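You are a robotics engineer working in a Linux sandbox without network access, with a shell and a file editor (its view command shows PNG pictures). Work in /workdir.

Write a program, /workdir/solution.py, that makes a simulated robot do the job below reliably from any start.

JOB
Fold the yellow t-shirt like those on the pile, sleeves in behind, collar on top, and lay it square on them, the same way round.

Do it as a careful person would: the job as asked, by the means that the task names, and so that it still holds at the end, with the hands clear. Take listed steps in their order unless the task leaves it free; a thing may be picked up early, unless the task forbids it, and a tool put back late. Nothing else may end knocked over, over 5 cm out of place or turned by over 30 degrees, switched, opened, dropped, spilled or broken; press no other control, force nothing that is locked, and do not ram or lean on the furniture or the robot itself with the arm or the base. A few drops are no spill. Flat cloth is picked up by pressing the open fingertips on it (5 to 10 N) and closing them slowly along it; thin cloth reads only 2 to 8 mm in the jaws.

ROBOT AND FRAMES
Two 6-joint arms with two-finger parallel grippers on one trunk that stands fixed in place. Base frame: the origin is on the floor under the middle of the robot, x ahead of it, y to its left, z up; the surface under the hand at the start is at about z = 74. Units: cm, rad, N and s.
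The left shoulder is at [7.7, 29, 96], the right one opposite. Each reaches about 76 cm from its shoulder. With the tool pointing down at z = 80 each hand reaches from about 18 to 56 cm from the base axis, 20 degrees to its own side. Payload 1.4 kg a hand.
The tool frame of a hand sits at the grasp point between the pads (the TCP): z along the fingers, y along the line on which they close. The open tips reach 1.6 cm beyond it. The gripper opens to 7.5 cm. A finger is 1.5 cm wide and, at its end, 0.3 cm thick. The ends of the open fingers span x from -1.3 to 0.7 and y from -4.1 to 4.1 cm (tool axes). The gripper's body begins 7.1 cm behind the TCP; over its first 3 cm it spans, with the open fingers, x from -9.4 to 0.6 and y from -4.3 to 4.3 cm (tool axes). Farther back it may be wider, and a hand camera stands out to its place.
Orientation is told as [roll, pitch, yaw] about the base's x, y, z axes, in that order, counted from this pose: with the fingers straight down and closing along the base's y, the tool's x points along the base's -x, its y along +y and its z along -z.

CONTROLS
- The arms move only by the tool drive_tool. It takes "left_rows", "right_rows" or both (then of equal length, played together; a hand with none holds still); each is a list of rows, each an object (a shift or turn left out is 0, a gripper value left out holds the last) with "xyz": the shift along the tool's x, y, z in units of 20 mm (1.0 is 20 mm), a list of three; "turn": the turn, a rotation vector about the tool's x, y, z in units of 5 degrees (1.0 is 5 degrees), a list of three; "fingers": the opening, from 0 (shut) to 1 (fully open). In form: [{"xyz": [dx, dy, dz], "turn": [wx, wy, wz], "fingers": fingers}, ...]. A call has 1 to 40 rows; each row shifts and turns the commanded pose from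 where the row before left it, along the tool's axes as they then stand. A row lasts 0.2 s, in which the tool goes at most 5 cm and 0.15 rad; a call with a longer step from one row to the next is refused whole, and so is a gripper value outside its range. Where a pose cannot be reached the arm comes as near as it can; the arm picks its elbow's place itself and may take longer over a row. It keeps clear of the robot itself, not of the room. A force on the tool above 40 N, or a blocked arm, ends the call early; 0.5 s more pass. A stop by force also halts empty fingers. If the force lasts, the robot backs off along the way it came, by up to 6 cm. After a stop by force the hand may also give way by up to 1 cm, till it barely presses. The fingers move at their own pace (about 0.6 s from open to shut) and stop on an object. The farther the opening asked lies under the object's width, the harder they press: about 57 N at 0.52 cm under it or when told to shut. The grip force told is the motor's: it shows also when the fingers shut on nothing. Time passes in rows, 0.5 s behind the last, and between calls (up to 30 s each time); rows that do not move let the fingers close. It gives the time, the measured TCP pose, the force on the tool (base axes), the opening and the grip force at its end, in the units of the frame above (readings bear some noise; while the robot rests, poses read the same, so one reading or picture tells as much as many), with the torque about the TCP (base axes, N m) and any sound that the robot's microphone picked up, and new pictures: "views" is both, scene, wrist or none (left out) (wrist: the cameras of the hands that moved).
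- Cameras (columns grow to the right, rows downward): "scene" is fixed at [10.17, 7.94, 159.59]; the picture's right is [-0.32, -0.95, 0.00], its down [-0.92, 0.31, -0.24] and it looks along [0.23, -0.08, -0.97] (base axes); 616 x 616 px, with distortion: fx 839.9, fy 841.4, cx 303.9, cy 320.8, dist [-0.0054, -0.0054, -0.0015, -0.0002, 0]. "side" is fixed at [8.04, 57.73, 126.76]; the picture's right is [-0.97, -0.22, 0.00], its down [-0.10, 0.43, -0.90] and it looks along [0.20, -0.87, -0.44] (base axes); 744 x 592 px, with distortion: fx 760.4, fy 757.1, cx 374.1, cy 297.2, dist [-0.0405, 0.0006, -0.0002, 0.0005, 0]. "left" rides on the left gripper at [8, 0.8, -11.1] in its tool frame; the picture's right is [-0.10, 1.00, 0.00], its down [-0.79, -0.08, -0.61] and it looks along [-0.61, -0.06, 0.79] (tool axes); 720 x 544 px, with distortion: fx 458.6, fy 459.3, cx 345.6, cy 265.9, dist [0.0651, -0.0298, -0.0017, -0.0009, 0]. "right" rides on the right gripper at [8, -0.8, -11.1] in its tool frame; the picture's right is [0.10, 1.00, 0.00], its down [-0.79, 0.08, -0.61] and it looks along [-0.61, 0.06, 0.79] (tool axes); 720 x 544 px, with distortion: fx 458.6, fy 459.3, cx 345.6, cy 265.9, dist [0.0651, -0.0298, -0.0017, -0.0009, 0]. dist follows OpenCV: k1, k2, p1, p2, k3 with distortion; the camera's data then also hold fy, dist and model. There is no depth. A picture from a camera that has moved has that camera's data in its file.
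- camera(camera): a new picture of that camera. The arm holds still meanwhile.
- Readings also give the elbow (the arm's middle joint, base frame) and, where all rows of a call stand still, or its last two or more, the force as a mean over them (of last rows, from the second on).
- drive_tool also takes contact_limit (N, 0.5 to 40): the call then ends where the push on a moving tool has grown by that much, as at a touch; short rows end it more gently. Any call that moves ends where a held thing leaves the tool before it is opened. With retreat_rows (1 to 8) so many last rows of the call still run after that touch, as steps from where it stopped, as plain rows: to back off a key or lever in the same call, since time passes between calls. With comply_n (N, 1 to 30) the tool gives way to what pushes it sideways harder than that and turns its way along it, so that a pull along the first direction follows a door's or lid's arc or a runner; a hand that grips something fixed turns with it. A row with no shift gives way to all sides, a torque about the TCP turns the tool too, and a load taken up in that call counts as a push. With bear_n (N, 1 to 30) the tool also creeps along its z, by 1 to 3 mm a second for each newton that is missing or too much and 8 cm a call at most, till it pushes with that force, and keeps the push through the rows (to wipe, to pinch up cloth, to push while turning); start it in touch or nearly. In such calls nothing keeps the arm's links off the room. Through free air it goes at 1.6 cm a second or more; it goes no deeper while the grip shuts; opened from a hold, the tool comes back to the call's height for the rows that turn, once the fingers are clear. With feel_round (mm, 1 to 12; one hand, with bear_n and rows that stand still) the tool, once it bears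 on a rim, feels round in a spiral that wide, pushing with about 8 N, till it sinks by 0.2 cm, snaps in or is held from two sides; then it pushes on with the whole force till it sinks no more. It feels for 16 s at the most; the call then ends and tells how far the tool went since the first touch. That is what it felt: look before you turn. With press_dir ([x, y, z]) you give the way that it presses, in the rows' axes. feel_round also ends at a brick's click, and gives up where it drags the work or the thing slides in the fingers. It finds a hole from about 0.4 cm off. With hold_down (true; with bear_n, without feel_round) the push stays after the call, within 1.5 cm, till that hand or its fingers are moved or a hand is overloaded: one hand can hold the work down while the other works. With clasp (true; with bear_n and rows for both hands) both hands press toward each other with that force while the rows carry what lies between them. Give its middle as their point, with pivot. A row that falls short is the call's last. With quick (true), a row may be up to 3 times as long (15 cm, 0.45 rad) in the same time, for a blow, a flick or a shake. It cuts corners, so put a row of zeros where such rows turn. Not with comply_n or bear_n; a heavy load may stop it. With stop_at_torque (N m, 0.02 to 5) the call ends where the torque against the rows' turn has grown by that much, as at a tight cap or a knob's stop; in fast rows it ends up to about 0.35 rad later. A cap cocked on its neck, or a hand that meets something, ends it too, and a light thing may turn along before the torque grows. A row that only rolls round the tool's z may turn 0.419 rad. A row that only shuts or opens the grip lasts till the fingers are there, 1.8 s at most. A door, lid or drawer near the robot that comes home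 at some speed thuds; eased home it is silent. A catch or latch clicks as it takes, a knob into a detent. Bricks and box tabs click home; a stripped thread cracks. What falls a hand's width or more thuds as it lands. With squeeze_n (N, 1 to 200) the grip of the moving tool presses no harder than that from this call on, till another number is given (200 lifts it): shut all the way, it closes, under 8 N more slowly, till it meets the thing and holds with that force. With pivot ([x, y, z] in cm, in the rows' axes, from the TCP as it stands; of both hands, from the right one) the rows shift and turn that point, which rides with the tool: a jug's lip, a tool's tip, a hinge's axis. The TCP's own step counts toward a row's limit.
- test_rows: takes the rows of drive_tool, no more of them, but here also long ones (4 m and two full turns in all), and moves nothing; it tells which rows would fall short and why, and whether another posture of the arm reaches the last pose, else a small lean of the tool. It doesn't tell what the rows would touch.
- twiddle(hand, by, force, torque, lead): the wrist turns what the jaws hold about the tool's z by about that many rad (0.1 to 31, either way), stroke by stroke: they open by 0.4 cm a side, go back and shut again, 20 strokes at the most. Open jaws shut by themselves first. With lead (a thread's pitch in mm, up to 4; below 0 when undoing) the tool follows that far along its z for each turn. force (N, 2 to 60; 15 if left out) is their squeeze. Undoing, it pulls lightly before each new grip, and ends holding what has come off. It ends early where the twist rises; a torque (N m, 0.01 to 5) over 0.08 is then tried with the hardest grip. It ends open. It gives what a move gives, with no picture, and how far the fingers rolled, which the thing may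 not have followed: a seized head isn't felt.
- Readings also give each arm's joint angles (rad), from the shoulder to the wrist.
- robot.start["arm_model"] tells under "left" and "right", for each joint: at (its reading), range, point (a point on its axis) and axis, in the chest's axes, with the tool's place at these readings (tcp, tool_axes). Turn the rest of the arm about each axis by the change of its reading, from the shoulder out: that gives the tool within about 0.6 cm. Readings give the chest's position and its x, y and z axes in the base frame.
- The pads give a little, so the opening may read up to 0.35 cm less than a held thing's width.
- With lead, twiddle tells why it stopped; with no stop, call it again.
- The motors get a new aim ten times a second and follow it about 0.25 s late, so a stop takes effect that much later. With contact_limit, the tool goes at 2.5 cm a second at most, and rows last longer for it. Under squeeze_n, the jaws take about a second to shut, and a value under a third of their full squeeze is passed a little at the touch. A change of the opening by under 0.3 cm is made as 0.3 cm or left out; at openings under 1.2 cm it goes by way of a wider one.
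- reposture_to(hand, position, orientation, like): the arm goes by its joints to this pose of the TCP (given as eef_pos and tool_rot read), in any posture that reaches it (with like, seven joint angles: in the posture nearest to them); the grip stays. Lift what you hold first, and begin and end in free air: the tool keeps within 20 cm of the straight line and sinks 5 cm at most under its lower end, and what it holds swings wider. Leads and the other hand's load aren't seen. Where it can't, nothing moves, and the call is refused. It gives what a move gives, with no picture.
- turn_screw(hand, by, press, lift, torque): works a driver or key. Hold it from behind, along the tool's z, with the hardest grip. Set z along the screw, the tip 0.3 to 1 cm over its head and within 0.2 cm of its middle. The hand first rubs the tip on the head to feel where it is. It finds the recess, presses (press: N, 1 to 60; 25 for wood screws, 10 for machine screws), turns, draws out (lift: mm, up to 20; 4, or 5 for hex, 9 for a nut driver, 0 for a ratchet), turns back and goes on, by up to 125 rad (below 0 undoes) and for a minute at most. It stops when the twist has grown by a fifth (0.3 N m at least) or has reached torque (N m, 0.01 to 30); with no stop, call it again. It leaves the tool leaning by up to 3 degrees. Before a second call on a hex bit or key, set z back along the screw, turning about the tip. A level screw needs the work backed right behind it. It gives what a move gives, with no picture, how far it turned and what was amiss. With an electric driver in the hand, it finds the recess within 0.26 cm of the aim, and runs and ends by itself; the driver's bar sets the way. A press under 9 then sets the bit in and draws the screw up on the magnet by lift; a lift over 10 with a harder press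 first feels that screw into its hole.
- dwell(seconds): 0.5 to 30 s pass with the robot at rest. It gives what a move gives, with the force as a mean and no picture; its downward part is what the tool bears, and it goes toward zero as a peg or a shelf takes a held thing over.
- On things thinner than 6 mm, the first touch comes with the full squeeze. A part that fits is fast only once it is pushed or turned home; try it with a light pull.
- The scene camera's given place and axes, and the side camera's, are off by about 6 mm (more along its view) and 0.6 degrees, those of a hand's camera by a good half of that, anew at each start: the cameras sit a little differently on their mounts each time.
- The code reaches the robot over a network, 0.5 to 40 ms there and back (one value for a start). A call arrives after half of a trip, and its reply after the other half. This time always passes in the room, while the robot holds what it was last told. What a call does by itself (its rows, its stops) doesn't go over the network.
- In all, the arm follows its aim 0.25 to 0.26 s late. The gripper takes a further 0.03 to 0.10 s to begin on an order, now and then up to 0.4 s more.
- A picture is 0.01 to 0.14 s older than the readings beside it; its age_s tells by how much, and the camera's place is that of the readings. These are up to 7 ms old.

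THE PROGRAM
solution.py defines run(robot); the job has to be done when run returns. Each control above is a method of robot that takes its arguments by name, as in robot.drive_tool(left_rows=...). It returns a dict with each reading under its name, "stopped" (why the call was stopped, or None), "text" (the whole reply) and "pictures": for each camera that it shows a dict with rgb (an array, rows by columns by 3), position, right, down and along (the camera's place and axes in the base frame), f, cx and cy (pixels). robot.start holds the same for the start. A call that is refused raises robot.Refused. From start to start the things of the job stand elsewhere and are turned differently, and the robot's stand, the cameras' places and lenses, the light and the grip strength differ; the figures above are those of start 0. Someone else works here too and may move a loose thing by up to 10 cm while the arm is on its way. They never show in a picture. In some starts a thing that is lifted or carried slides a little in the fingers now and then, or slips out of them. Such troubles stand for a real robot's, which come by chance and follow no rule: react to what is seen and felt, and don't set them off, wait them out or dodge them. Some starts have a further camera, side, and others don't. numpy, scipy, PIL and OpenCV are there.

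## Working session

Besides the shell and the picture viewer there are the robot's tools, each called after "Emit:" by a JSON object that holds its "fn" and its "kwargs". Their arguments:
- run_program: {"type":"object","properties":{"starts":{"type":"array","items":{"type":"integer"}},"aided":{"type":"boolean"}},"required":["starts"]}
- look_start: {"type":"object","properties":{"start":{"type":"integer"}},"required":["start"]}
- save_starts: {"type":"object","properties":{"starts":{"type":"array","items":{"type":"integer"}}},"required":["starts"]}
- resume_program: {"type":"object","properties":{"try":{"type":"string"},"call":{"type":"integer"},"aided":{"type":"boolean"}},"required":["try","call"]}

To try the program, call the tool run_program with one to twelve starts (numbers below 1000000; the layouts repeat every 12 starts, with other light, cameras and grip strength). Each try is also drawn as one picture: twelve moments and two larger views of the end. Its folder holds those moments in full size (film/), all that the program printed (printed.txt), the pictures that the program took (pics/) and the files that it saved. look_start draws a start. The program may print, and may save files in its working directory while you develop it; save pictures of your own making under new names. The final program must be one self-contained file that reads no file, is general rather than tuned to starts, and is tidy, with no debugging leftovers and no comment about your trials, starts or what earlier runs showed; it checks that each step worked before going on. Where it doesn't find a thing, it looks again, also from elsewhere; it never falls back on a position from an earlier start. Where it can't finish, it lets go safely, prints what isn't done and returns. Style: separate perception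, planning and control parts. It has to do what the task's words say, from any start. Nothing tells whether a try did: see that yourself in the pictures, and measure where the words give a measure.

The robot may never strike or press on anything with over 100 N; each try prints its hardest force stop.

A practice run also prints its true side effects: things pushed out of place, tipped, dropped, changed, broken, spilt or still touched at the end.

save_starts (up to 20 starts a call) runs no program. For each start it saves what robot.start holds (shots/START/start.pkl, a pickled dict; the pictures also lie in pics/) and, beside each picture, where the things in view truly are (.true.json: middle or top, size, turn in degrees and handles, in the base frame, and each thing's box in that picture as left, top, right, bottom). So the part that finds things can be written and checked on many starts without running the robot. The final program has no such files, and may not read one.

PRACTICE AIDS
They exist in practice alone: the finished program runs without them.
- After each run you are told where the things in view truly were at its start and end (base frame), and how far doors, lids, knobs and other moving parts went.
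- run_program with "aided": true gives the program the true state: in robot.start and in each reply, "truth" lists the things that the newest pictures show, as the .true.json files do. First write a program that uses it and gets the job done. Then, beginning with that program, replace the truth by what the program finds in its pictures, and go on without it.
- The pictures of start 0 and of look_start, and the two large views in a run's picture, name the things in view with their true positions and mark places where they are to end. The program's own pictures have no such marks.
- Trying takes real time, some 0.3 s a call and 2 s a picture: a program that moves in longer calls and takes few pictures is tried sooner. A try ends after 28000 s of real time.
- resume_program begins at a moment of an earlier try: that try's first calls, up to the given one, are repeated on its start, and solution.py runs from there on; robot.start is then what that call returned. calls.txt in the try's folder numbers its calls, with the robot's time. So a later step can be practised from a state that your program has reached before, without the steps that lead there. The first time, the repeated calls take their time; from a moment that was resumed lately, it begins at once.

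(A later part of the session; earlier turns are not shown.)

```bash
cd /workdir; cat src/c1_scene.py src/d_motion.py; cat exp/r1.py
```

```text
# ======================================================================================
# Perception: the table and what lies on it
# ======================================================================================

class Room:
    """Where the table is bare, and how high the arms have to keep over each place."""

    GRID = Grid((-10, -90), (110, 90), 1.0)
    THINGS, WALL = 9.0, 70.0

    def __init__(self):
        self.seen = np.zeros((2,) + self.GRID.shape, bool)      # as bare table, as shirt
        self.pile = None
        self.margin = self.heights = None

    def add(self, view):
        classes = view.from_above(self.GRID, 0.0)[0]
        steep = unit(view.position - above(self.GRID.points(), 0.0))[..., 2] > 0.4
        self.seen |= [ndimage.binary_opening(classes == kind) & steep for kind in (TABLE, YELLOW)]

    def update(self):
        points = self.GRID.points()
        free = largest_part(self.seen.any(0))
        table = self.GRID.hull(points[free & self.seen[0]])
        free = ndimage.binary_closing(free, iterations=2) & table
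        home = length(np.abs(points) - [6, 30]) < 32
        things = self.GRID.grow(table, -2.0) & ~free
        heights = np.where(self.GRID.hull(points[table | home]), self.THINGS * things, self.WALL)
        if self.pile is not None:
            heights[self.GRID.fill(self.pile.corners(2.5))] = self.pile.height + 1.0
            free &= ~self.GRID.fill(self.pile.corners(1.0))
        self.heights = TABLE_Z + ndimage.maximum_filter(heights, 5)
        self.margin = self.GRID.depth(free)

    def height(self, points):
        return self.GRID.read(self.heights, points)

    def clearance(self, points):
        """How far inside the bare table points lie."""
        return self.GRID.read(self.margin, points)

    def off_pile(self, points):
        """The distance of points from the pile; negative within it."""
        if self.pile is None:
            return np.full(points.shape[:-1], np.inf)
        beside = np.abs(self.pile.to_local(points)) - self.pile.size / 2
        return box_distance(np.concatenate([beside, points[..., 2:] - TABLE_Z - self.pile.height - 1.0], -1))


class TopView:
    """A shirt as seen from straight above, pieced together from views."""

    def __init__(self, grid, height, colour=YELLOW):
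        self.grid, self.height, self.colour = grid, height, colour
        self.classes = np.zeros(grid.shape, np.uint8)
        self.pattern = np.zeros(grid.shape, np.float32)
        self.colours = np.zeros(grid.shape + (3,), np.uint8)  # DEV

    def add(self, view):
        """Fills in what is not yet known."""
        classes, shade = view.from_above(self.grid, self.height)
        hidden = self.grid.grow(self.grid.grow(classes <= UNKNOWN, -0.45), 0.9)
        cloth = (classes == self.colour).astype(np.float32)
        cells = 0.8 / self.grid.step
        level = cv2.GaussianBlur(shade * cloth, (0, 0), cells) / (cv2.GaussianBlur(cloth, (0, 0), cells) + 1e-4)
        new = ~self.known & ~hidden
        self.classes[new] = classes[new]
        self.pattern[new] = (np.tanh(8 * (shade - level)) * cloth)[new]
        self.colours[new] = cv2.remap(view.rgb, view.project(above(self.grid.points(), self.height)).astype(np.float32), None, cv2.INTER_LINEAR)[new]  # DEV
        return self

    @property
    def known(self):
        return self.classes != NOTHING

    def shirt_mask(self):
        """The shirt with its print."""
        cloth, blue = largest_part(ndimage.binary_opening(self.classes == self.colour, iterations=2)), self.classes == BLUE
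        if cloth.any():
            printed = ndimage.binary_propagation(self.grid.grow(cloth, 0.3) & blue, mask=blue)
            cloth |= printed & self.grid.hull(self.grid.outline(cloth))
        return ndimage.binary_fill_holes(self.grid.grow(self.grid.grow(cloth, 0.3), -0.3) | cloth)

    def blind_spots(self):
        """Places where the shirt runs on out of sight, the widest gap first."""
        cloth = self.shirt_mask()
        labels, count = ndimage.label(self.grid.grow(cloth, 0.8) & ~cloth & ~self.known)
        parts = sorted((np.argwhere(labels == label + 1) for label in range(count)), key=len, reverse=True)
        return [self.grid.place(part[length(part - part.mean(0)).argmin()])
                for part in parts if len(part) * self.grid.step ** 2 > 1.0]

    def finish(self):
        """Measures the shirt, once all views are in."""
        self.cloth = self.shirt_mask()
        if self.grid.area(self.cloth) < 60:
            raise Trouble("the shirt is not in sight")
        self.area, self.depth = self.grid.area(self.cloth), self.grid.depth(self.cloth)
        self.outline = self.grid.outline(self.cloth)
        self.edge = resample(self.outline, 130)
        self.points = self.grid.place(np.argwhere(self.cloth))
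        self.centre = self.points.mean(0)
        printed = np.argwhere((self.depth > 0.4) & (self.classes == BLUE))
        self.print_at = self.grid.place(printed.mean(0)) if len(printed) * self.grid.step ** 2 > 3 else None
        return self

    def marks(self):
        """Layers by which views are matched: the cloth's edge and the pattern on it."""
        cloth, known = (self.classes == self.colour).astype(np.float32), self.known.astype(np.float32)
        cells = 0.8 / self.grid.step
        edge = cloth - cv2.GaussianBlur(cloth, (0, 0), cells) / (cv2.GaussianBlur(known, (0, 0), cells) + 1e-4)
        return np.dstack([edge * known, 0.3 * self.pattern])

    def offset(self, view, centre, radius, reach):
        """The shift that lays the view on this one about centre, and how well they then agree (0 to 1)."""
        step = self.grid.step
        rim, half = int(reach / step), int(radius / step)
        first = np.round(self.grid.cells(centre)).astype(int) - half
        other = TopView(Grid(self.grid.place(first), self.grid.place(first + 2 * half), step), self.height, self.colour).add(view)
        pad = half + rim
        window = tuple(slice(low + pad - rim, low + pad + 2 * half + rim) for low in first)
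        layers = np.pad(np.dstack([self.marks(), self.known]), ((pad, pad), (pad, pad), (0, 0)))[window]
        marks, known, other_marks = layers[..., :2], layers[..., 2], other.marks()

        def slide(wide, narrow):
            return cv2.matchTemplate(np.ascontiguousarray(wide, np.float32), narrow.astype(np.float32), cv2.TM_CCORR)

        energy = slide((marks ** 2).sum(-1), other.known) + slide(known, (other_marks ** 2).sum(-1))
        agreement = 2 * slide(marks, other_marks) / (energy + 0.3 / step ** 2)
        shifts = (np.moveaxis(np.indices(agreement.shape), 0, -1) - rim) * step
        best = np.unravel_index((agreement - 0.1 * (length(shifts) / reach) ** 2).argmax(), agreement.shape)
        return shifts[best], float(agreement[best])


# ======================================================================================
# Planning: arm motions
# ======================================================================================

@dataclass
class Goal:
    """Where the fingertips are to go. The tool's axes are given, or left to the planner."""
    tip: np.ndarray
    axes: np.ndarray = None
    yaw: float = None        # yaw and lean are wished for, where axes is not given
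    lean: np.ndarray = None
    fingers: float = None


@dataclass
class Pinch:
    """A hold on the cloth's edge: one finger stands on the cloth at place, the other sweeps the edge toward it."""
    place: np.ndarray
    outward: np.ndarray
    opening: float = 3.8
    height: float = 0.3
    strictness: float = 10.0     # the cost of closing askew to outward
    twist: float = 0.0           # how far the wrist will have to turn while it holds
    floor: float = 0.0           # the height of what the cloth lies on
    scoop: float = 0.0           # the outer finger is lowered by this tilt, to reach the table beside a stack

    @property
    def middle(self):
        return self.place + self.outward * self.opening / 2


class MotionPlanner:
    """Chooses the tool's orientation along given fingertip paths, clear of joint stops, robot and room."""

    PLINTH = np.array([16.6, 44.0, 88.0])     # front, side and top of the beam that bears the arms
    NODE_SPACING = 6.0
    ROW_TURN = 0.135
    POSTURES = np.radians(np.array([(yaw, out, across) for yaw in range(-105, 106, 15)
                                    for out in range(-36, 101, 8) for across in (-28, -14, 0, 14, 28)], float))

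    PINCHES = np.radians(np.array([(side + skew, lean) for side in (-90, 90) for skew in range(-60, 61, 10)
                                   for lean in range(-60, 61, 6)], float))
    CAMERA = np.array([8.0, 0.0, -12.7])      # from the fingertips, in tool axes
    SIGHT = np.array([-0.37, 0.0, 0.93])      # through the middle of the picture's free half

    def __init__(self, arms, room):
        self.arms, self.room = arms, room
        steps = (self.POSTURES[:, None] - self.POSTURES[None]).astype(np.float32)
        self.change = (steps ** 2).sum(-1)
        self.caution = 0.0       # cm added to the margins, where the robot refuses a path

    def strain(self, hand, joints, spare, reserve):
        """How far (about cm) an arm comes too near its joints' stops and its full reach."""
        gaps = 20 * (self.arms[hand].joint_room(joints) - 0.07), spare - reserve
        return sum(np.maximum(self.caution - gap, 0) for gap in gaps)

    def violation(self, hand, tip, axes, reserve=1.6):
        """How far (about cm) poses go beyond what is safe; 0 where they are fine.

        The robot judges its own limits by the joints as read; the room meets the arm where it truly is."""
        arm, radius = self.arms[hand], ArmModel.RADII[ArmModel.HAND]
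        joints, spare = arm.solve(tip - arm.offset, axes)
        spare = np.minimum(spare, arm.spare_at(joints[..., 2] - arm.errors[2]))
        balls = arm.balls(joints - arm.errors)[..., ArmModel.HAND, :]
        body = arm.balls(joints)[..., ArmModel.BODY, :] + arm.offset
        beyond = np.abs(balls) - self.PLINTH
        beyond[..., 0] = balls[..., 0] - self.PLINTH[0]
        plinth = box_distance(beyond) - radius
        column, other_column = (np.hypot(self.arms[each].distance(balls), np.maximum(balls[..., 2] - 108, 0)) - radius
                                for each in (hand, OTHER[hand]))
        pole = length(balls[..., :2]) - radius
        ground = body[..., 2] - ArmModel.RADII[ArmModel.BODY] - self.room.height(body)
        gaps = plinth.min(-1) - 2.0, column.min(-1) - 10.0, other_column.min(-1) - 8.0, pole.min(-1) - 8.0
        return (self.strain(hand, joints - arm.errors, spare, reserve) + np.maximum(2.0 - ground.min(-1), 0)
                + sum(np.maximum(self.caution - gap, 0) for gap in gaps) + 3 * np.maximum(1.0 - self.room.off_pile(tip), 0))

    def crowding(self, balls, other_balls):
        """Like violation, for the gap between the arms, for every pair of poses; a wide gap is liked best."""
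        radii, gap = ArmModel.RADII + 1.3 * (ArmModel.BALLS[:, 0] < 6), np.inf
        for mine, others in zip(balls, other_balls):
            gaps = cdist(mine.reshape(-1, 3), others.reshape(-1, 3)).reshape(mine.shape[:-1] + (-1, len(radii)))
            gap = np.minimum(gap, (gaps - radii - radii[:, None, None]).min((-1, -3)) - self.caution)
        return np.maximum(3.5 - gap, 0) + 0.004 * np.clip(9.5 - gap, 0, 6) ** 2

    def balls(self, hand, tip, axes):
        """The arm's balls: first where they truly are, then where the robot takes them to be."""
        arm = self.arms[hand]
        joints = arm.solve(tip - arm.offset, axes)[0]
        return np.array([arm.balls(joints) + arm.offset, arm.balls(joints - arm.errors)])

    def posture_of(self, hand, tip, axes):
        bearing = self.arms[hand].bearing(tip)
        yaw, lean = yaw_and_lean(axes)
        return np.array([wrap(yaw - bearing), lean @ direction(bearing), lean @ left_of(direction(bearing))])

    def axes_of(self, hand, tip, postures):
        bearing = self.arms[hand].bearing(tip)
        out = direction(bearing)
        return tool_axes(bearing + postures[..., 0], postures[..., 1:2] * out + postures[..., 2:3] * left_of(out))

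    def viewpoint(self, hand, target, distance, posture, other_pose):
        """A safe pose, near that posture, from which the hand's camera sees target beside the fingers."""
        axes = self.axes_of(hand, target, self.POSTURES)
        stretch = np.array([0.8, 1.0, 1.25, 1.55])[:, None]
        tips = target - axes @ self.CAMERA - distance * stretch[..., None] * (axes @ self.SIGHT)
        axes = np.broadcast_to(axes, tips.shape + (3,))
        cost = ((self.POSTURES - posture) ** 2 @ [0.4, 1, 1] + 2 * (stretch - 1) ** 2
                + 5 * np.maximum(TABLE_Z + TRAVEL - tips[..., 2], 0)
                + 5 * self.violation(hand, tips, axes)
                + 5 * self.crowding(self.balls(hand, tips, axes), self.balls(OTHER[hand], *other_pose))[..., 0])
        best = np.unravel_index(cost.argmin(), cost.shape)
        return Goal(tips[best], axes[best], fingers=1.0)

    def pinch_postures(self, hand, pinch):
        """Axes with both fingertips level, and how awkward each is."""
        turn, lean = self.PINCHES.T
        yaw = turn + heading(pinch.outward)
        roll = wrap(yaw - self.arms[hand].bearing(pinch.middle))
        cost = (0.04 * roll ** 2 + 0.04 * (roll + pinch.twist) ** 2 + 4 * np.maximum(np.abs(roll + pinch.twist) - 1.8, 0) ** 2
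                + lean ** 2 + pinch.strictness * np.cos(turn) ** 2)
        tilt = rotation(np.c_[direction(yaw), 0 * yaw] * pinch.scoop * np.sign(turn)[:, None])
        return tilt @ tool_axes(yaw, lean[:, None] * direction(yaw)), cost

    def pinch_options(self, hand, pinch):
        """The best axes for a pinch, their cost and their balls."""
        tip = above(pinch.middle, pinch.height)
        axes, cost = self.pinch_postures(hand, pinch)
        balls = self.balls(hand, tip, axes)
        fingers = self.room.off_pile(balls[0, :, ArmModel.FINGERS]) - ArmModel.RADII[ArmModel.FINGERS]
        cost += 5 * (self.violation(hand, tip, axes, reserve=2.8) + np.maximum(1.0 - fingers.min(-1), 0))
        order = cost.argsort()[:80]
        return axes[order], cost[order], balls[:, order]

    def pinch_axes(self, pinches):
        """Tool axes for pinches (hand: Pinch) that are made together, and the cost of that choice."""
        options = {hand: self.pinch_options(hand, pinch) for hand, pinch in pinches.items()}
        if len(options) == 1:
            (hand, (axes, cost, _)), = options.items()
            return {hand: axes[0]}, cost[0]
        (left, left_cost, left_balls), (right, right_cost, right_balls) = (options[hand] for hand in HANDS)
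        cost = left_cost[:, None] + right_cost + 5 * self.crowding(left_balls, right_balls)
        i, j = np.unravel_index(cost.argmin(), cost.shape)
        return {"left": left[i], "right": right[j]}, cost[i, j]

    def orient(self, hand, nodes, other_balls):
        """Axes for each node, by dynamic programming over a grid of postures."""
        options, back, total = [], [], np.zeros(1)
        for i, node in enumerate(nodes):
            if node.axes is None:
                postures = self.POSTURES
                axes = self.axes_of(hand, node.tip, postures)
                cost = postures ** 2 @ [0.05, 0.25, 0.5]
                if node.yaw is not None:
                    cost += 0.8 * wrap(postures[:, 0] + self.arms[hand].bearing(node.tip) - node.yaw) ** 2
                if node.lean is not None:
                    cost += 2.0 * ((axes[:, :2, 2] - unit(node.lean) * math.sin(length(node.lean))) ** 2).sum(-1)
                alone = self.violation(hand, node.tip, axes)
                cost += 5 * alone
                if other_balls is not None:
                    near = alone < alone.min() + 1.0
                    cost[near] += 5 * self.crowding(self.balls(hand, node.tip, axes[near]), other_balls[:, i])[:, 0]
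                    cost[~near] += 50
            else:
                postures, axes, cost = self.posture_of(hand, node.tip, node.axes)[None], node.axes[None], 0.0
            if options:
                before = options[-1][0]
                change = self.change if len(before) == len(postures) > 1 else \
                    ((postures[:, None] - before[None]) ** 2).sum(-1)
                through = 4 * change + total.astype(np.float32)
                back.append(through.argmin(1))
                total = through.min(1) + cost
            options.append((postures, axes))
        picks = [int(total.argmin())]
        for step in reversed(back):
            picks.append(step[picks[-1]])
        return np.array([axes[pick] for (_, axes), pick in zip(options, reversed(picks))])

    def worst(self, paths):
        """The worst violation along both arms' paths (hand: tips, axes), which run in step."""
        crowding = np.diagonal(self.crowding(*(self.balls(hand, *paths[hand]) for hand in HANDS)))
        violation = crowding + sum(self.violation(hand, *paths[hand]) for hand in HANDS)
        easing = violation <= np.minimum.accumulate(violation) + 0.05      # the way out of a tight spot
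        return violation[~easing].max(initial=violation[-1])

    def plan(self, poses, goals, speed):
        """Tracks from poses (hand: tip, axes) through goals (hand: list of Goal), both hands in step.

        A track holds a tip, axes and fingers for each row. Returns the tracks and the worst violation."""
        nodes, ends = {hand: [Goal(*poses[hand])] for hand in goals}, []
        for leg in zip(*goals.values()):
            count = max(length(goal.tip - nodes[hand][-1].tip) for hand, goal in zip(goals, leg))
            count = max(1, math.ceil(count / (self.NODE_SPACING - self.caution)))
            for hand, goal in zip(goals, leg):
                last = nodes[hand][-1]
                steady = last.axes is not None and goal.axes is not None and np.abs(last.axes - goal.axes).max() < 0.1
                nodes[hand] += [Goal(last.tip + (goal.tip - last.tip) * i / count, goal.axes if steady else None,
                                     goal.yaw, goal.lean) for i in range(1, count)] + [goal]
            ends.append(len(nodes[hand]) - 1)

        def still(count):
            return {hand: [np.repeat(part[None], count, 0) for part in poses[hand]] for hand in HANDS if hand not in goals}

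        paths = still(ends[-1] + 1)
        for hand in list(goals) * len(goals):
            if hand not in paths or self.worst(paths) > 0.05:
                other = self.balls(OTHER[hand], *paths[OTHER[hand]]) if OTHER[hand] in paths else None
                paths[hand] = np.array([node.tip for node in nodes[hand]], float), self.orient(hand, nodes[hand], other)
        tracks = self.timed({hand: paths[hand] for hand in goals}, goals, ends, speed)
        rows = {hand: [np.array(part) for part in zip(poses[hand], *(row[:2] for row in track))]
                for hand, track in tracks.items()}
        return tracks, self.worst({**still(len(tracks[hand]) + 1), **rows})

    def timed(self, paths, goals, ends, speed):
        """Cuts paths into rows of at most speed cm, with a row's end at each goal."""
        turns = {hand: rotation_vector(np.swapaxes(axes[:-1], 1, 2) @ axes[1:]) for hand, (_, axes) in paths.items()}
        spans = np.max([np.maximum(length(np.diff(tips, axis=0)) / speed, length(turns[hand]) / self.ROW_TURN)
                        for hand, (tips, _) in paths.items()], 0)
        clock = np.r_[0, np.cumsum(spans + 1e-6)]
        tracks = {hand: [] for hand in paths}
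        for leg, (first, last) in enumerate(zip([0] + ends, ends)):
            moments = np.linspace(clock[first], clock[last], math.ceil(clock[last] - clock[first]) + 1)[1:]
            for place in np.interp(moments, clock, np.arange(len(clock))):
                node = min(int(place), last - 1)
                part = place - node
                for hand, (tips, axes) in paths.items():
                    tracks[hand].append((tips[node] * (1 - part) + tips[node + 1] * part,
                                         axes[node] @ rotation(turns[hand][node] * part), goals[hand][leg].fingers))
        return tracks
def op(job,top,body,pinch,way,twist=0.0,sweep=3.5,speed=2.0,pitch=0.6):
    """way(u0,v0) -> list of (u,v,z,part of twist)"""
    grasp=job.grasps.either_hand(pinch); (hand,pinch),=grasp.pinches.items()
    job.hands.take(top,grasp); A=job.arms
    yaw,lean=yaw_and_lean(A.told[hand][1]); u0,v0=body.to_local(pinch.place); side=np.sign(v0); out=side*left_of(body.axis)
    full=-2*wrap(heading(pinch.outward)-heading(out))*twist
    pts=way(u0,abs(v0)); log('  from',round(u0,1),round(v0,1),np.array(pts).round(1).tolist())
    job.hands.move({hand:[Goal(above(body.to_table((u,side*v)),z),yaw=yaw+p*full,lean=pitch*out) for u,v,z,p in pts]},speed)
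    job.hands.release(away_from=A.told[hand][0][:2]+5*out,sweep=sweep)
def sleeve(side,line=8.5,du=(0.17,0.5,0.87,1),drift=1.8,hi=0.3,over=0.0,speed=2.0,near=1,far=15,slack=None):
    def f(job,top,body):
        c=body.to_local(top.outline); c=c[(c[:,0]>near)&(c[:,0]<far)]; tip=c[side*c[:,1]>(side*c[:,1]).max()-0.4].mean(0)
        sl=np.clip(0.8+0.4*(22.4-abs(tip[1])),0.8,2.4) if slack is None else slack
        def way(u,v):
            a=2*(v-line)-1+sl; peak=2.6+hi*a
            return [(u+drift*d,v-a*k-o*over,z,0) for d,(k,z,o) in zip(du,((0.17,0.55*peak,0),(0.5,peak,0.3),(0.87,0.65*peak+0.3,1),(1,2.1,0)))]
        op(job,top,body,replace(SLEEVE.on(side),point=tip).pinch(top,body.to_table),way,speed=speed)
    return f
def corner(side,line=9.5,x=-17.5,over=3.0,peak=5.5,twist=1.0,slant=0.5,bite=2.2,sweep=3.0):
    def f(job,top,body):
        c=body.to_local(top.outline); c=c[c[:,0]<-8]; tip=c[(c@unit([-slant,side])).argmax()]
        if side*tip[1]<11.5: return log('  hem done',tip)
        pinch=Spot(tip,unit([-slant,side]),corner_near,bite,6.0).pinch(top,body.to_table)
        def way(u,v):
            end=2*line-12.3
            return [(u+0.3*(x-u),v-1,0.6*peak,0.1),(x,line-1.5,peak,0.5),(x,end-over,peak-0.5,1),(x,end-0.8*over,3.5,1),(x,end,2.1,1)]
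        op(job,top,body,pinch,way,twist,sweep)
    return f
def check_flat(job):
    top=job.eyes.survey(); body=job.expected.fitted(top,sleeves=False).fitted(top,sleeves=False); job.expected=body
    for o in V[variant(FIRST)%len(V)]:
        o(job,top,body); top=job.eyes.survey(); log('  WIDTHS',widths(body.to_local(top.outline)))
    if CFG.get('go'): return job.fold_in_half(top)
Job.check_flat=check_flat
```

```bash
cd /workdir; sed -n 10,40p src/g_skills.py; cat src/f_control.py src/c3_pile.py
```

```text
    AREA = Grid((8, -62), (92, 76), 0.15)
    STEEP = (0.0, -0.3, 0.0)
    FILL_POSTURES = (STEEP, (1.2, -0.1, 0.25), (-1.2, -0.1, -0.25), STEEP)
    STACK_POSTURES = FILL_POSTURES[:3] + ((0.6, 0.35, 0.0), (-0.6, 0.35, 0.0))
    SCAN = (((36, -36), (-0.5, -0.2, 0)), ((58, -12), (0, 0, 0)), ((36, 38), (0.5, -0.2, 0)), ((58, 24), (0, 0, 0)))
    CALIBRATION_POSTURES = ((-1.4, 0.0, 0.3, 42), (-0.7, 0.5, -0.3, 28), (0.0, -0.2, 0.0, 42),
                            (0.7, 0.5, 0.3, 28), (1.4, 0.0, -0.3, 42))

    def __init__(self, arms, room):
        self.arms, self.room, self.planner = arms, room, arms.planner

    def rise(self, hand):
        tip = self.arms.told[hand][0]
        return Goal(np.r_[tip[:2], max(tip[2], TABLE_Z + TRAVEL)], fingers=1.0)

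    def park(self, hands=HANDS):
        """Takes hands aside, out of the scene camera's and each other's way."""
        goals = {hand: Goal(np.array([28.0, 44 * SIDE[hand], TABLE_Z + 26]), yaw=-0.6 * SIDE[hand]) for hand in hands}
        goals = {hand: [self.rise(hand), goal] for hand, goal in goals.items()
                 if length(goal.tip - self.arms.told[hand][0]) > 2}
        try:
            if goals:
                self.arms.move(goals)
        except NoWay:
            for hand in sorted(goals, key=lambda hand: -SIDE[hand] * self.arms.tip(hand)[1]):
                try:
                    self.arms.move({hand: goals[hand]})
                except NoWay:
                    self.arms.go_home(hand)
                    self.arms.move({hand: goals[hand][-1]})



# ======================================================================================
# Control: the arms
# ======================================================================================

class Arms:
    """Drives the two arms by fingertip poses and keeps track of what they were last told."""

    MAX_ROWS = 40

    def __init__(self, robot, planner, calibration):
        self.robot, self.planner, self.calibration = robot, planner, calibration
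        self.reading = dict(robot.start)
        self.home = {hand: robot.start[hand + "_joint angles"] for hand in HANDS}
        self.sent = {hand: self.read_pose(hand) for hand in HANDS}      # in the robot's own figures
        self.told = {}                                                  # the same, corrected
        self.recalibrate()

    def recalibrate(self, hands=HANDS):
        self.told.update({hand: self.calibration.true_pose(hand, *self.sent[hand]) for hand in hands})

    def read_pose(self, hand):
        """Fingertip position and tool axes as read."""
        axes = Rotation.from_euler("xyz", self.reading[hand + "_tool_rot"]).as_matrix() @ FINGERS_DOWN
        return np.array(self.reading[hand + "_eef_pos"]) + fingertip(axes), axes

    def pose(self, hand):
        return self.calibration.true_pose(hand, *self.read_pose(hand))

    def tip(self, hand):
        return self.pose(hand)[0]

    def opening(self, hand):
        return self.reading[hand + "_gripper_width"]

    def force(self, hand):
        return np.array(self.reading[hand + "_wrist_force"])

    def rows(self, hand, track):
        """Rows that follow a track, and the pose that they end in as the robot counts."""
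        tip, axes = self.sent[hand]
        rows = []
        for *pose, fingers in track:
            next_tip, next_axes = self.calibration.read_pose(hand, *pose)
            next_tip = self.planner.arms[hand].drawn_in(next_tip, next_axes)
            shift = axes.T @ ((next_tip - fingertip(next_axes)) - (tip - fingertip(axes)))
            rows.append({"xyz": (shift / 2).round(4).tolist(),
                         "turn": (rotation_vector(axes.T @ next_axes) / math.radians(5)).round(4).tolist()})
            if fingers is not None:
                rows[-1]["fingers"] = float(fingers)
            tip, axes = next_tip, next_axes
        return rows, (tip, axes)

    def play(self, tracks, **options):
        """Plays tracks (hand: a tip, axes and fingers for each row)."""
        count = len(next(iter(tracks.values())))
        for first in range(0, count, self.MAX_ROWS):
            rows = {hand: self.rows(hand, track[first:first + self.MAX_ROWS]) for hand, track in tracks.items()}
            reply = self.robot.drive_tool(**{hand + "_rows": rows[hand][0] for hand in rows}, **options)
            self.reading.update(reply)
            stopped = reply["stopped"] or self.shortfall(reply)
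            for hand, (_, end) in rows.items():
                self.sent[hand] = self.read_pose(hand) if stopped else self.without_drift(hand, *end)
                if "bear_n" in options:
                    self.sent[hand][0][2] = self.read_pose(hand)[0][2]
            self.recalibrate(rows)
            trace(self, reply, rows)  # DEV
            if stopped:
                raise Trouble("a move ended early: " + stopped)

    @staticmethod
    def shortfall(reply):
        """What the robot says of poses that it missed by more than a little."""
        for text in (text for key, text in reply.items() if "out of reach" in key):
            misses = re.findall(r"short by ([\d.]+) cm and ([\d.]+) rad", text)
            if not misses or any(float(shift) > 0.6 or float(turn) > 0.08 for shift, turn in misses):
                return text
        return None

    def without_drift(self, hand, sent_tip, sent_axes):
        """In free air the tool rests near its command; what lies beyond that is an error in our books."""
        if length(self.force(hand)) > 6.0:
            return sent_tip, sent_axes
        tip, axes = self.read_pose(hand)
        shift, turn = tip - sent_tip, rotation_vector(axes @ sent_axes.T)
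        return (sent_tip + unit(shift) * max(0.0, length(shift) - 0.7),
                rotation(unit(turn) * max(0.0, length(turn) - 0.035)) @ sent_axes)

    def in_reach(self, tracks):
        count = len(next(iter(tracks.values())))
        picks = np.unique(np.linspace(count - 1, 0, self.MAX_ROWS).round().astype(int))
        rows = {hand + "_rows": self.rows(hand, [track[i] for i in picks])[0] for hand, track in tracks.items()}
        verdict = self.robot.test_rows(**rows)["text"]
        if "fall short" in verdict: log("  TEST", verdict[:200])  # DEV
        return "fall short" not in verdict

    def move(self, goals, speed=4.0):
        """Moves through goals (hand: Goal or list of them) at so many cm a row; widens the margins where need be."""
        goals = {hand: list(way) if isinstance(way, (list, tuple)) else [way] for hand, way in goals.items()}
        for caution in (0.0, 1.2, 2.5):
            self.planner.caution = caution
            tracks, violation = self.planner.plan(self.told, goals, speed)
            self.planner.caution = 0.0
            if violation > 0.15: log("  violation", round(violation, 2))  # DEV
            if violation < 1.6 + caution and self.in_reach(tracks):
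                return self.play(tracks)
        raise NoWay("no safe way for the arms")

    def move_freely(self, goals):
        """Moves empty hands: together, or where they would cross, one after the other."""
        with suppress(NoWay):
            return self.move(goals)
        for first in goals if len(goals) > 1 else ():
            tracks, violation = self.planner.plan(self.told, {first: goals[first]}, 4.0)
            then = {**self.told, first: tracks[first][-1][:2]}
            log("  IN TURN", first, round(violation, 2), round(self.planner.plan(then, {OTHER[first]: goals[OTHER[first]]}, 4.0)[1], 2))  # DEV
            if max(violation, self.planner.plan(then, {OTHER[first]: goals[OTHER[first]]}, 4.0)[1]) < 1.6:
                self.move({first: goals[first]})
                return self.move({OTHER[first]: goals[OTHER[first]]})
        raise NoWay("no safe way for the arms")

    def shift(self, shifts, speed=2.0, fingers=None):
        """Moves hands straight by shifts (hand: vector) without turning them."""
        count = max(1, math.ceil(max(length(np.asarray(shift, float)) for shift in shifts.values()) / speed))
        self.play({hand: [(self.told[hand][0] + np.asarray(shift) * i / count, self.told[hand][1], fingers and fingers[hand])
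                          for i in range(1, count + 1)] for hand, shift in shifts.items()})

    def settle(self, hands):
        self.shift({hand: np.zeros(3) for hand in hands})

    def go_home(self, hand):
        """Lets the robot find its own way back to the start's posture, from one that the planner cannot leave."""
        with suppress(Trouble):
            self.shift({hand: UP * max(0.0, TABLE_Z + TRAVEL + 5 - self.tip(hand)[2])})
        log("  GO HOME", hand)  # DEV
        self.reading.update(self.robot.reposture_to(hand=hand, position=[31.0, 30.0 * SIDE[hand], TABLE_Z + 24],
                                                    orientation=[0.0, 0.0, 0.0], like=list(self.home[hand])))
        self.sent[hand] = self.read_pose(hand)
        self.recalibrate([hand])

    def view(self, camera):
        reply = self.robot.camera(camera=camera)
        self.reading["truth"] = reply.get("truth", [])  # DEV
        return self.calibration.apply(View(camera, reply["pictures"][camera],
                                           self.read_pose(camera) if camera in HANDS else None))


# ======================================================================================
# Perception: folded shirts
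# ======================================================================================

@dataclass
class Packet(Frame):
    """The rectangle round a folded shirt, headed from its middle to its collar; height is that of its outline."""
    size: np.ndarray
    height: float
    filled: float = 1.0      # the share of the rectangle that the cloth covers
    stray: float = 0.0       # how far cloth sticks out of it

    @classmethod
    def around(cls, top, turn):
        """The tightest rectangle round the cloth, headed about that way."""
        def box(angle):
            frame = Frame(top.centre, angle)
            edge = frame.to_local(top.edge)
            low, high = np.percentile(edge, [3, 97], axis=0)
            return cls(frame.to_table((low + high) / 2), angle, high - low, top.height,
                       top.area / np.prod(high - low), np.maximum(edge - high, low - edge).max())
        return max(map(box, turn + np.radians(np.arange(-45, 45))), key=lambda packet: packet.filled)

    def corners(self, margin=0.0):
        return self.to_table((self.size / 2 + margin) * np.array([(1, 1), (1, -1), (-1, -1), (-1, 1)]))


@dataclass
class Hem(Frame):
    """The end of the strip that is left when the sides are folded in: its middle, headed outward, and its width."""
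    width: float

    def seen_in(self, view):
        """Corrects this guess by those of the edges that the view shows against bare table."""
        grid = Grid.around(self.origin, 18, 0.15)
        classes = view.from_above(grid, 0.6)[0]

        def edge(frame, starts, toward, guess):
            steps = guess + np.arange(-6, 7, 0.15)
            lines = grid.read(classes, frame.to_table(np.array(starts)[:, None] + np.outer(steps, toward)))
            ends = (lines[:, :-5] == YELLOW) & (lines[:, 1:-4] != YELLOW) & (lines[:, 5:] == TABLE)
            found = [steps[1:-4][end][-1] for end in ends if end.any()]
            return np.median(found) if len(found) > 1 else guess

        end = edge(self, [(0, aside) for aside in range(-5, 6)], (1, 0), 0.0)
        left, right = (edge(self, [(end - back, 0) for back in range(3, 8)], (0, side), self.width / 2) for side in (1, -1))
        return Hem(self.to_table((end, (left - right) / 2)), self.turn, left + right)


def find_patch(views, colour, height, allowed):
    """Roughly where most views show that colour, among the allowed cells of the room; None where they do not."""
    grid, votes = Room.GRID, 0
    for view in views:
        steep = unit(view.position - above(grid.points(), height))[..., 2] > 0.4
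        votes = votes + (ndimage.binary_opening(view.from_above(grid, height)[0] == colour) & steep & allowed)
    patch = largest_part(votes > 0.25 * votes.max())
    return grid.place(np.argwhere(patch).mean(0)) if grid.area(patch) > 30 else None


def top_of_stack(views, colour, near):
    """The top view of a folded shirt at an unknown height: that at which views from several sides agree."""
    coarse = Grid.around(near, 22, 0.3)

    def discord(height):
        classes = np.array([view.from_above(coarse, height)[0] for view in views])
        cloth, bare = (classes == colour).any(0), ((classes != colour) & (classes > UNKNOWN)).any(0)
        return (cloth & bare).sum() / (cloth.sum() + 1)

    heights = np.arange(1.0, 14.0, 0.5)
    top = TopView(Grid.around(near, 24, 0.15), heights[np.argmin([discord(height) for height in heights])], colour)
    for view in views:
        top.add(view)
    return top.finish()


def uncovered(top):
    """How far the pile's top shirt shows beside the shirt that lies on it."""
    return -top.depth[ndimage.binary_opening(top.classes == RED, iterations=3)].min(initial=0.0)


def collar_evidence(top, packet):
    """How much darker than the rest the seams make the place where that packet would have its collar."""
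    local = packet.to_local(top.points)
    inner = top.grid.read(top.depth, top.points) > 1.0
    neck = length(local - [packet.size[0] / 2 - 1, 0]) < 5.5
    seams = np.minimum(top.grid.read(top.pattern, top.points), 0) ** 2
    return seams[inner & neck].mean() / (seams[inner & ~neck].mean() + 1e-6)


def pile_in(top):
    """The pile's top shirt, headed to its collar."""
    square = Packet.around(top, 0.0)
    return max((Packet.around(top, square.turn + quarter * np.pi / 2) for quarter in range(4)),
               key=lambda packet: collar_evidence(top, packet))
```

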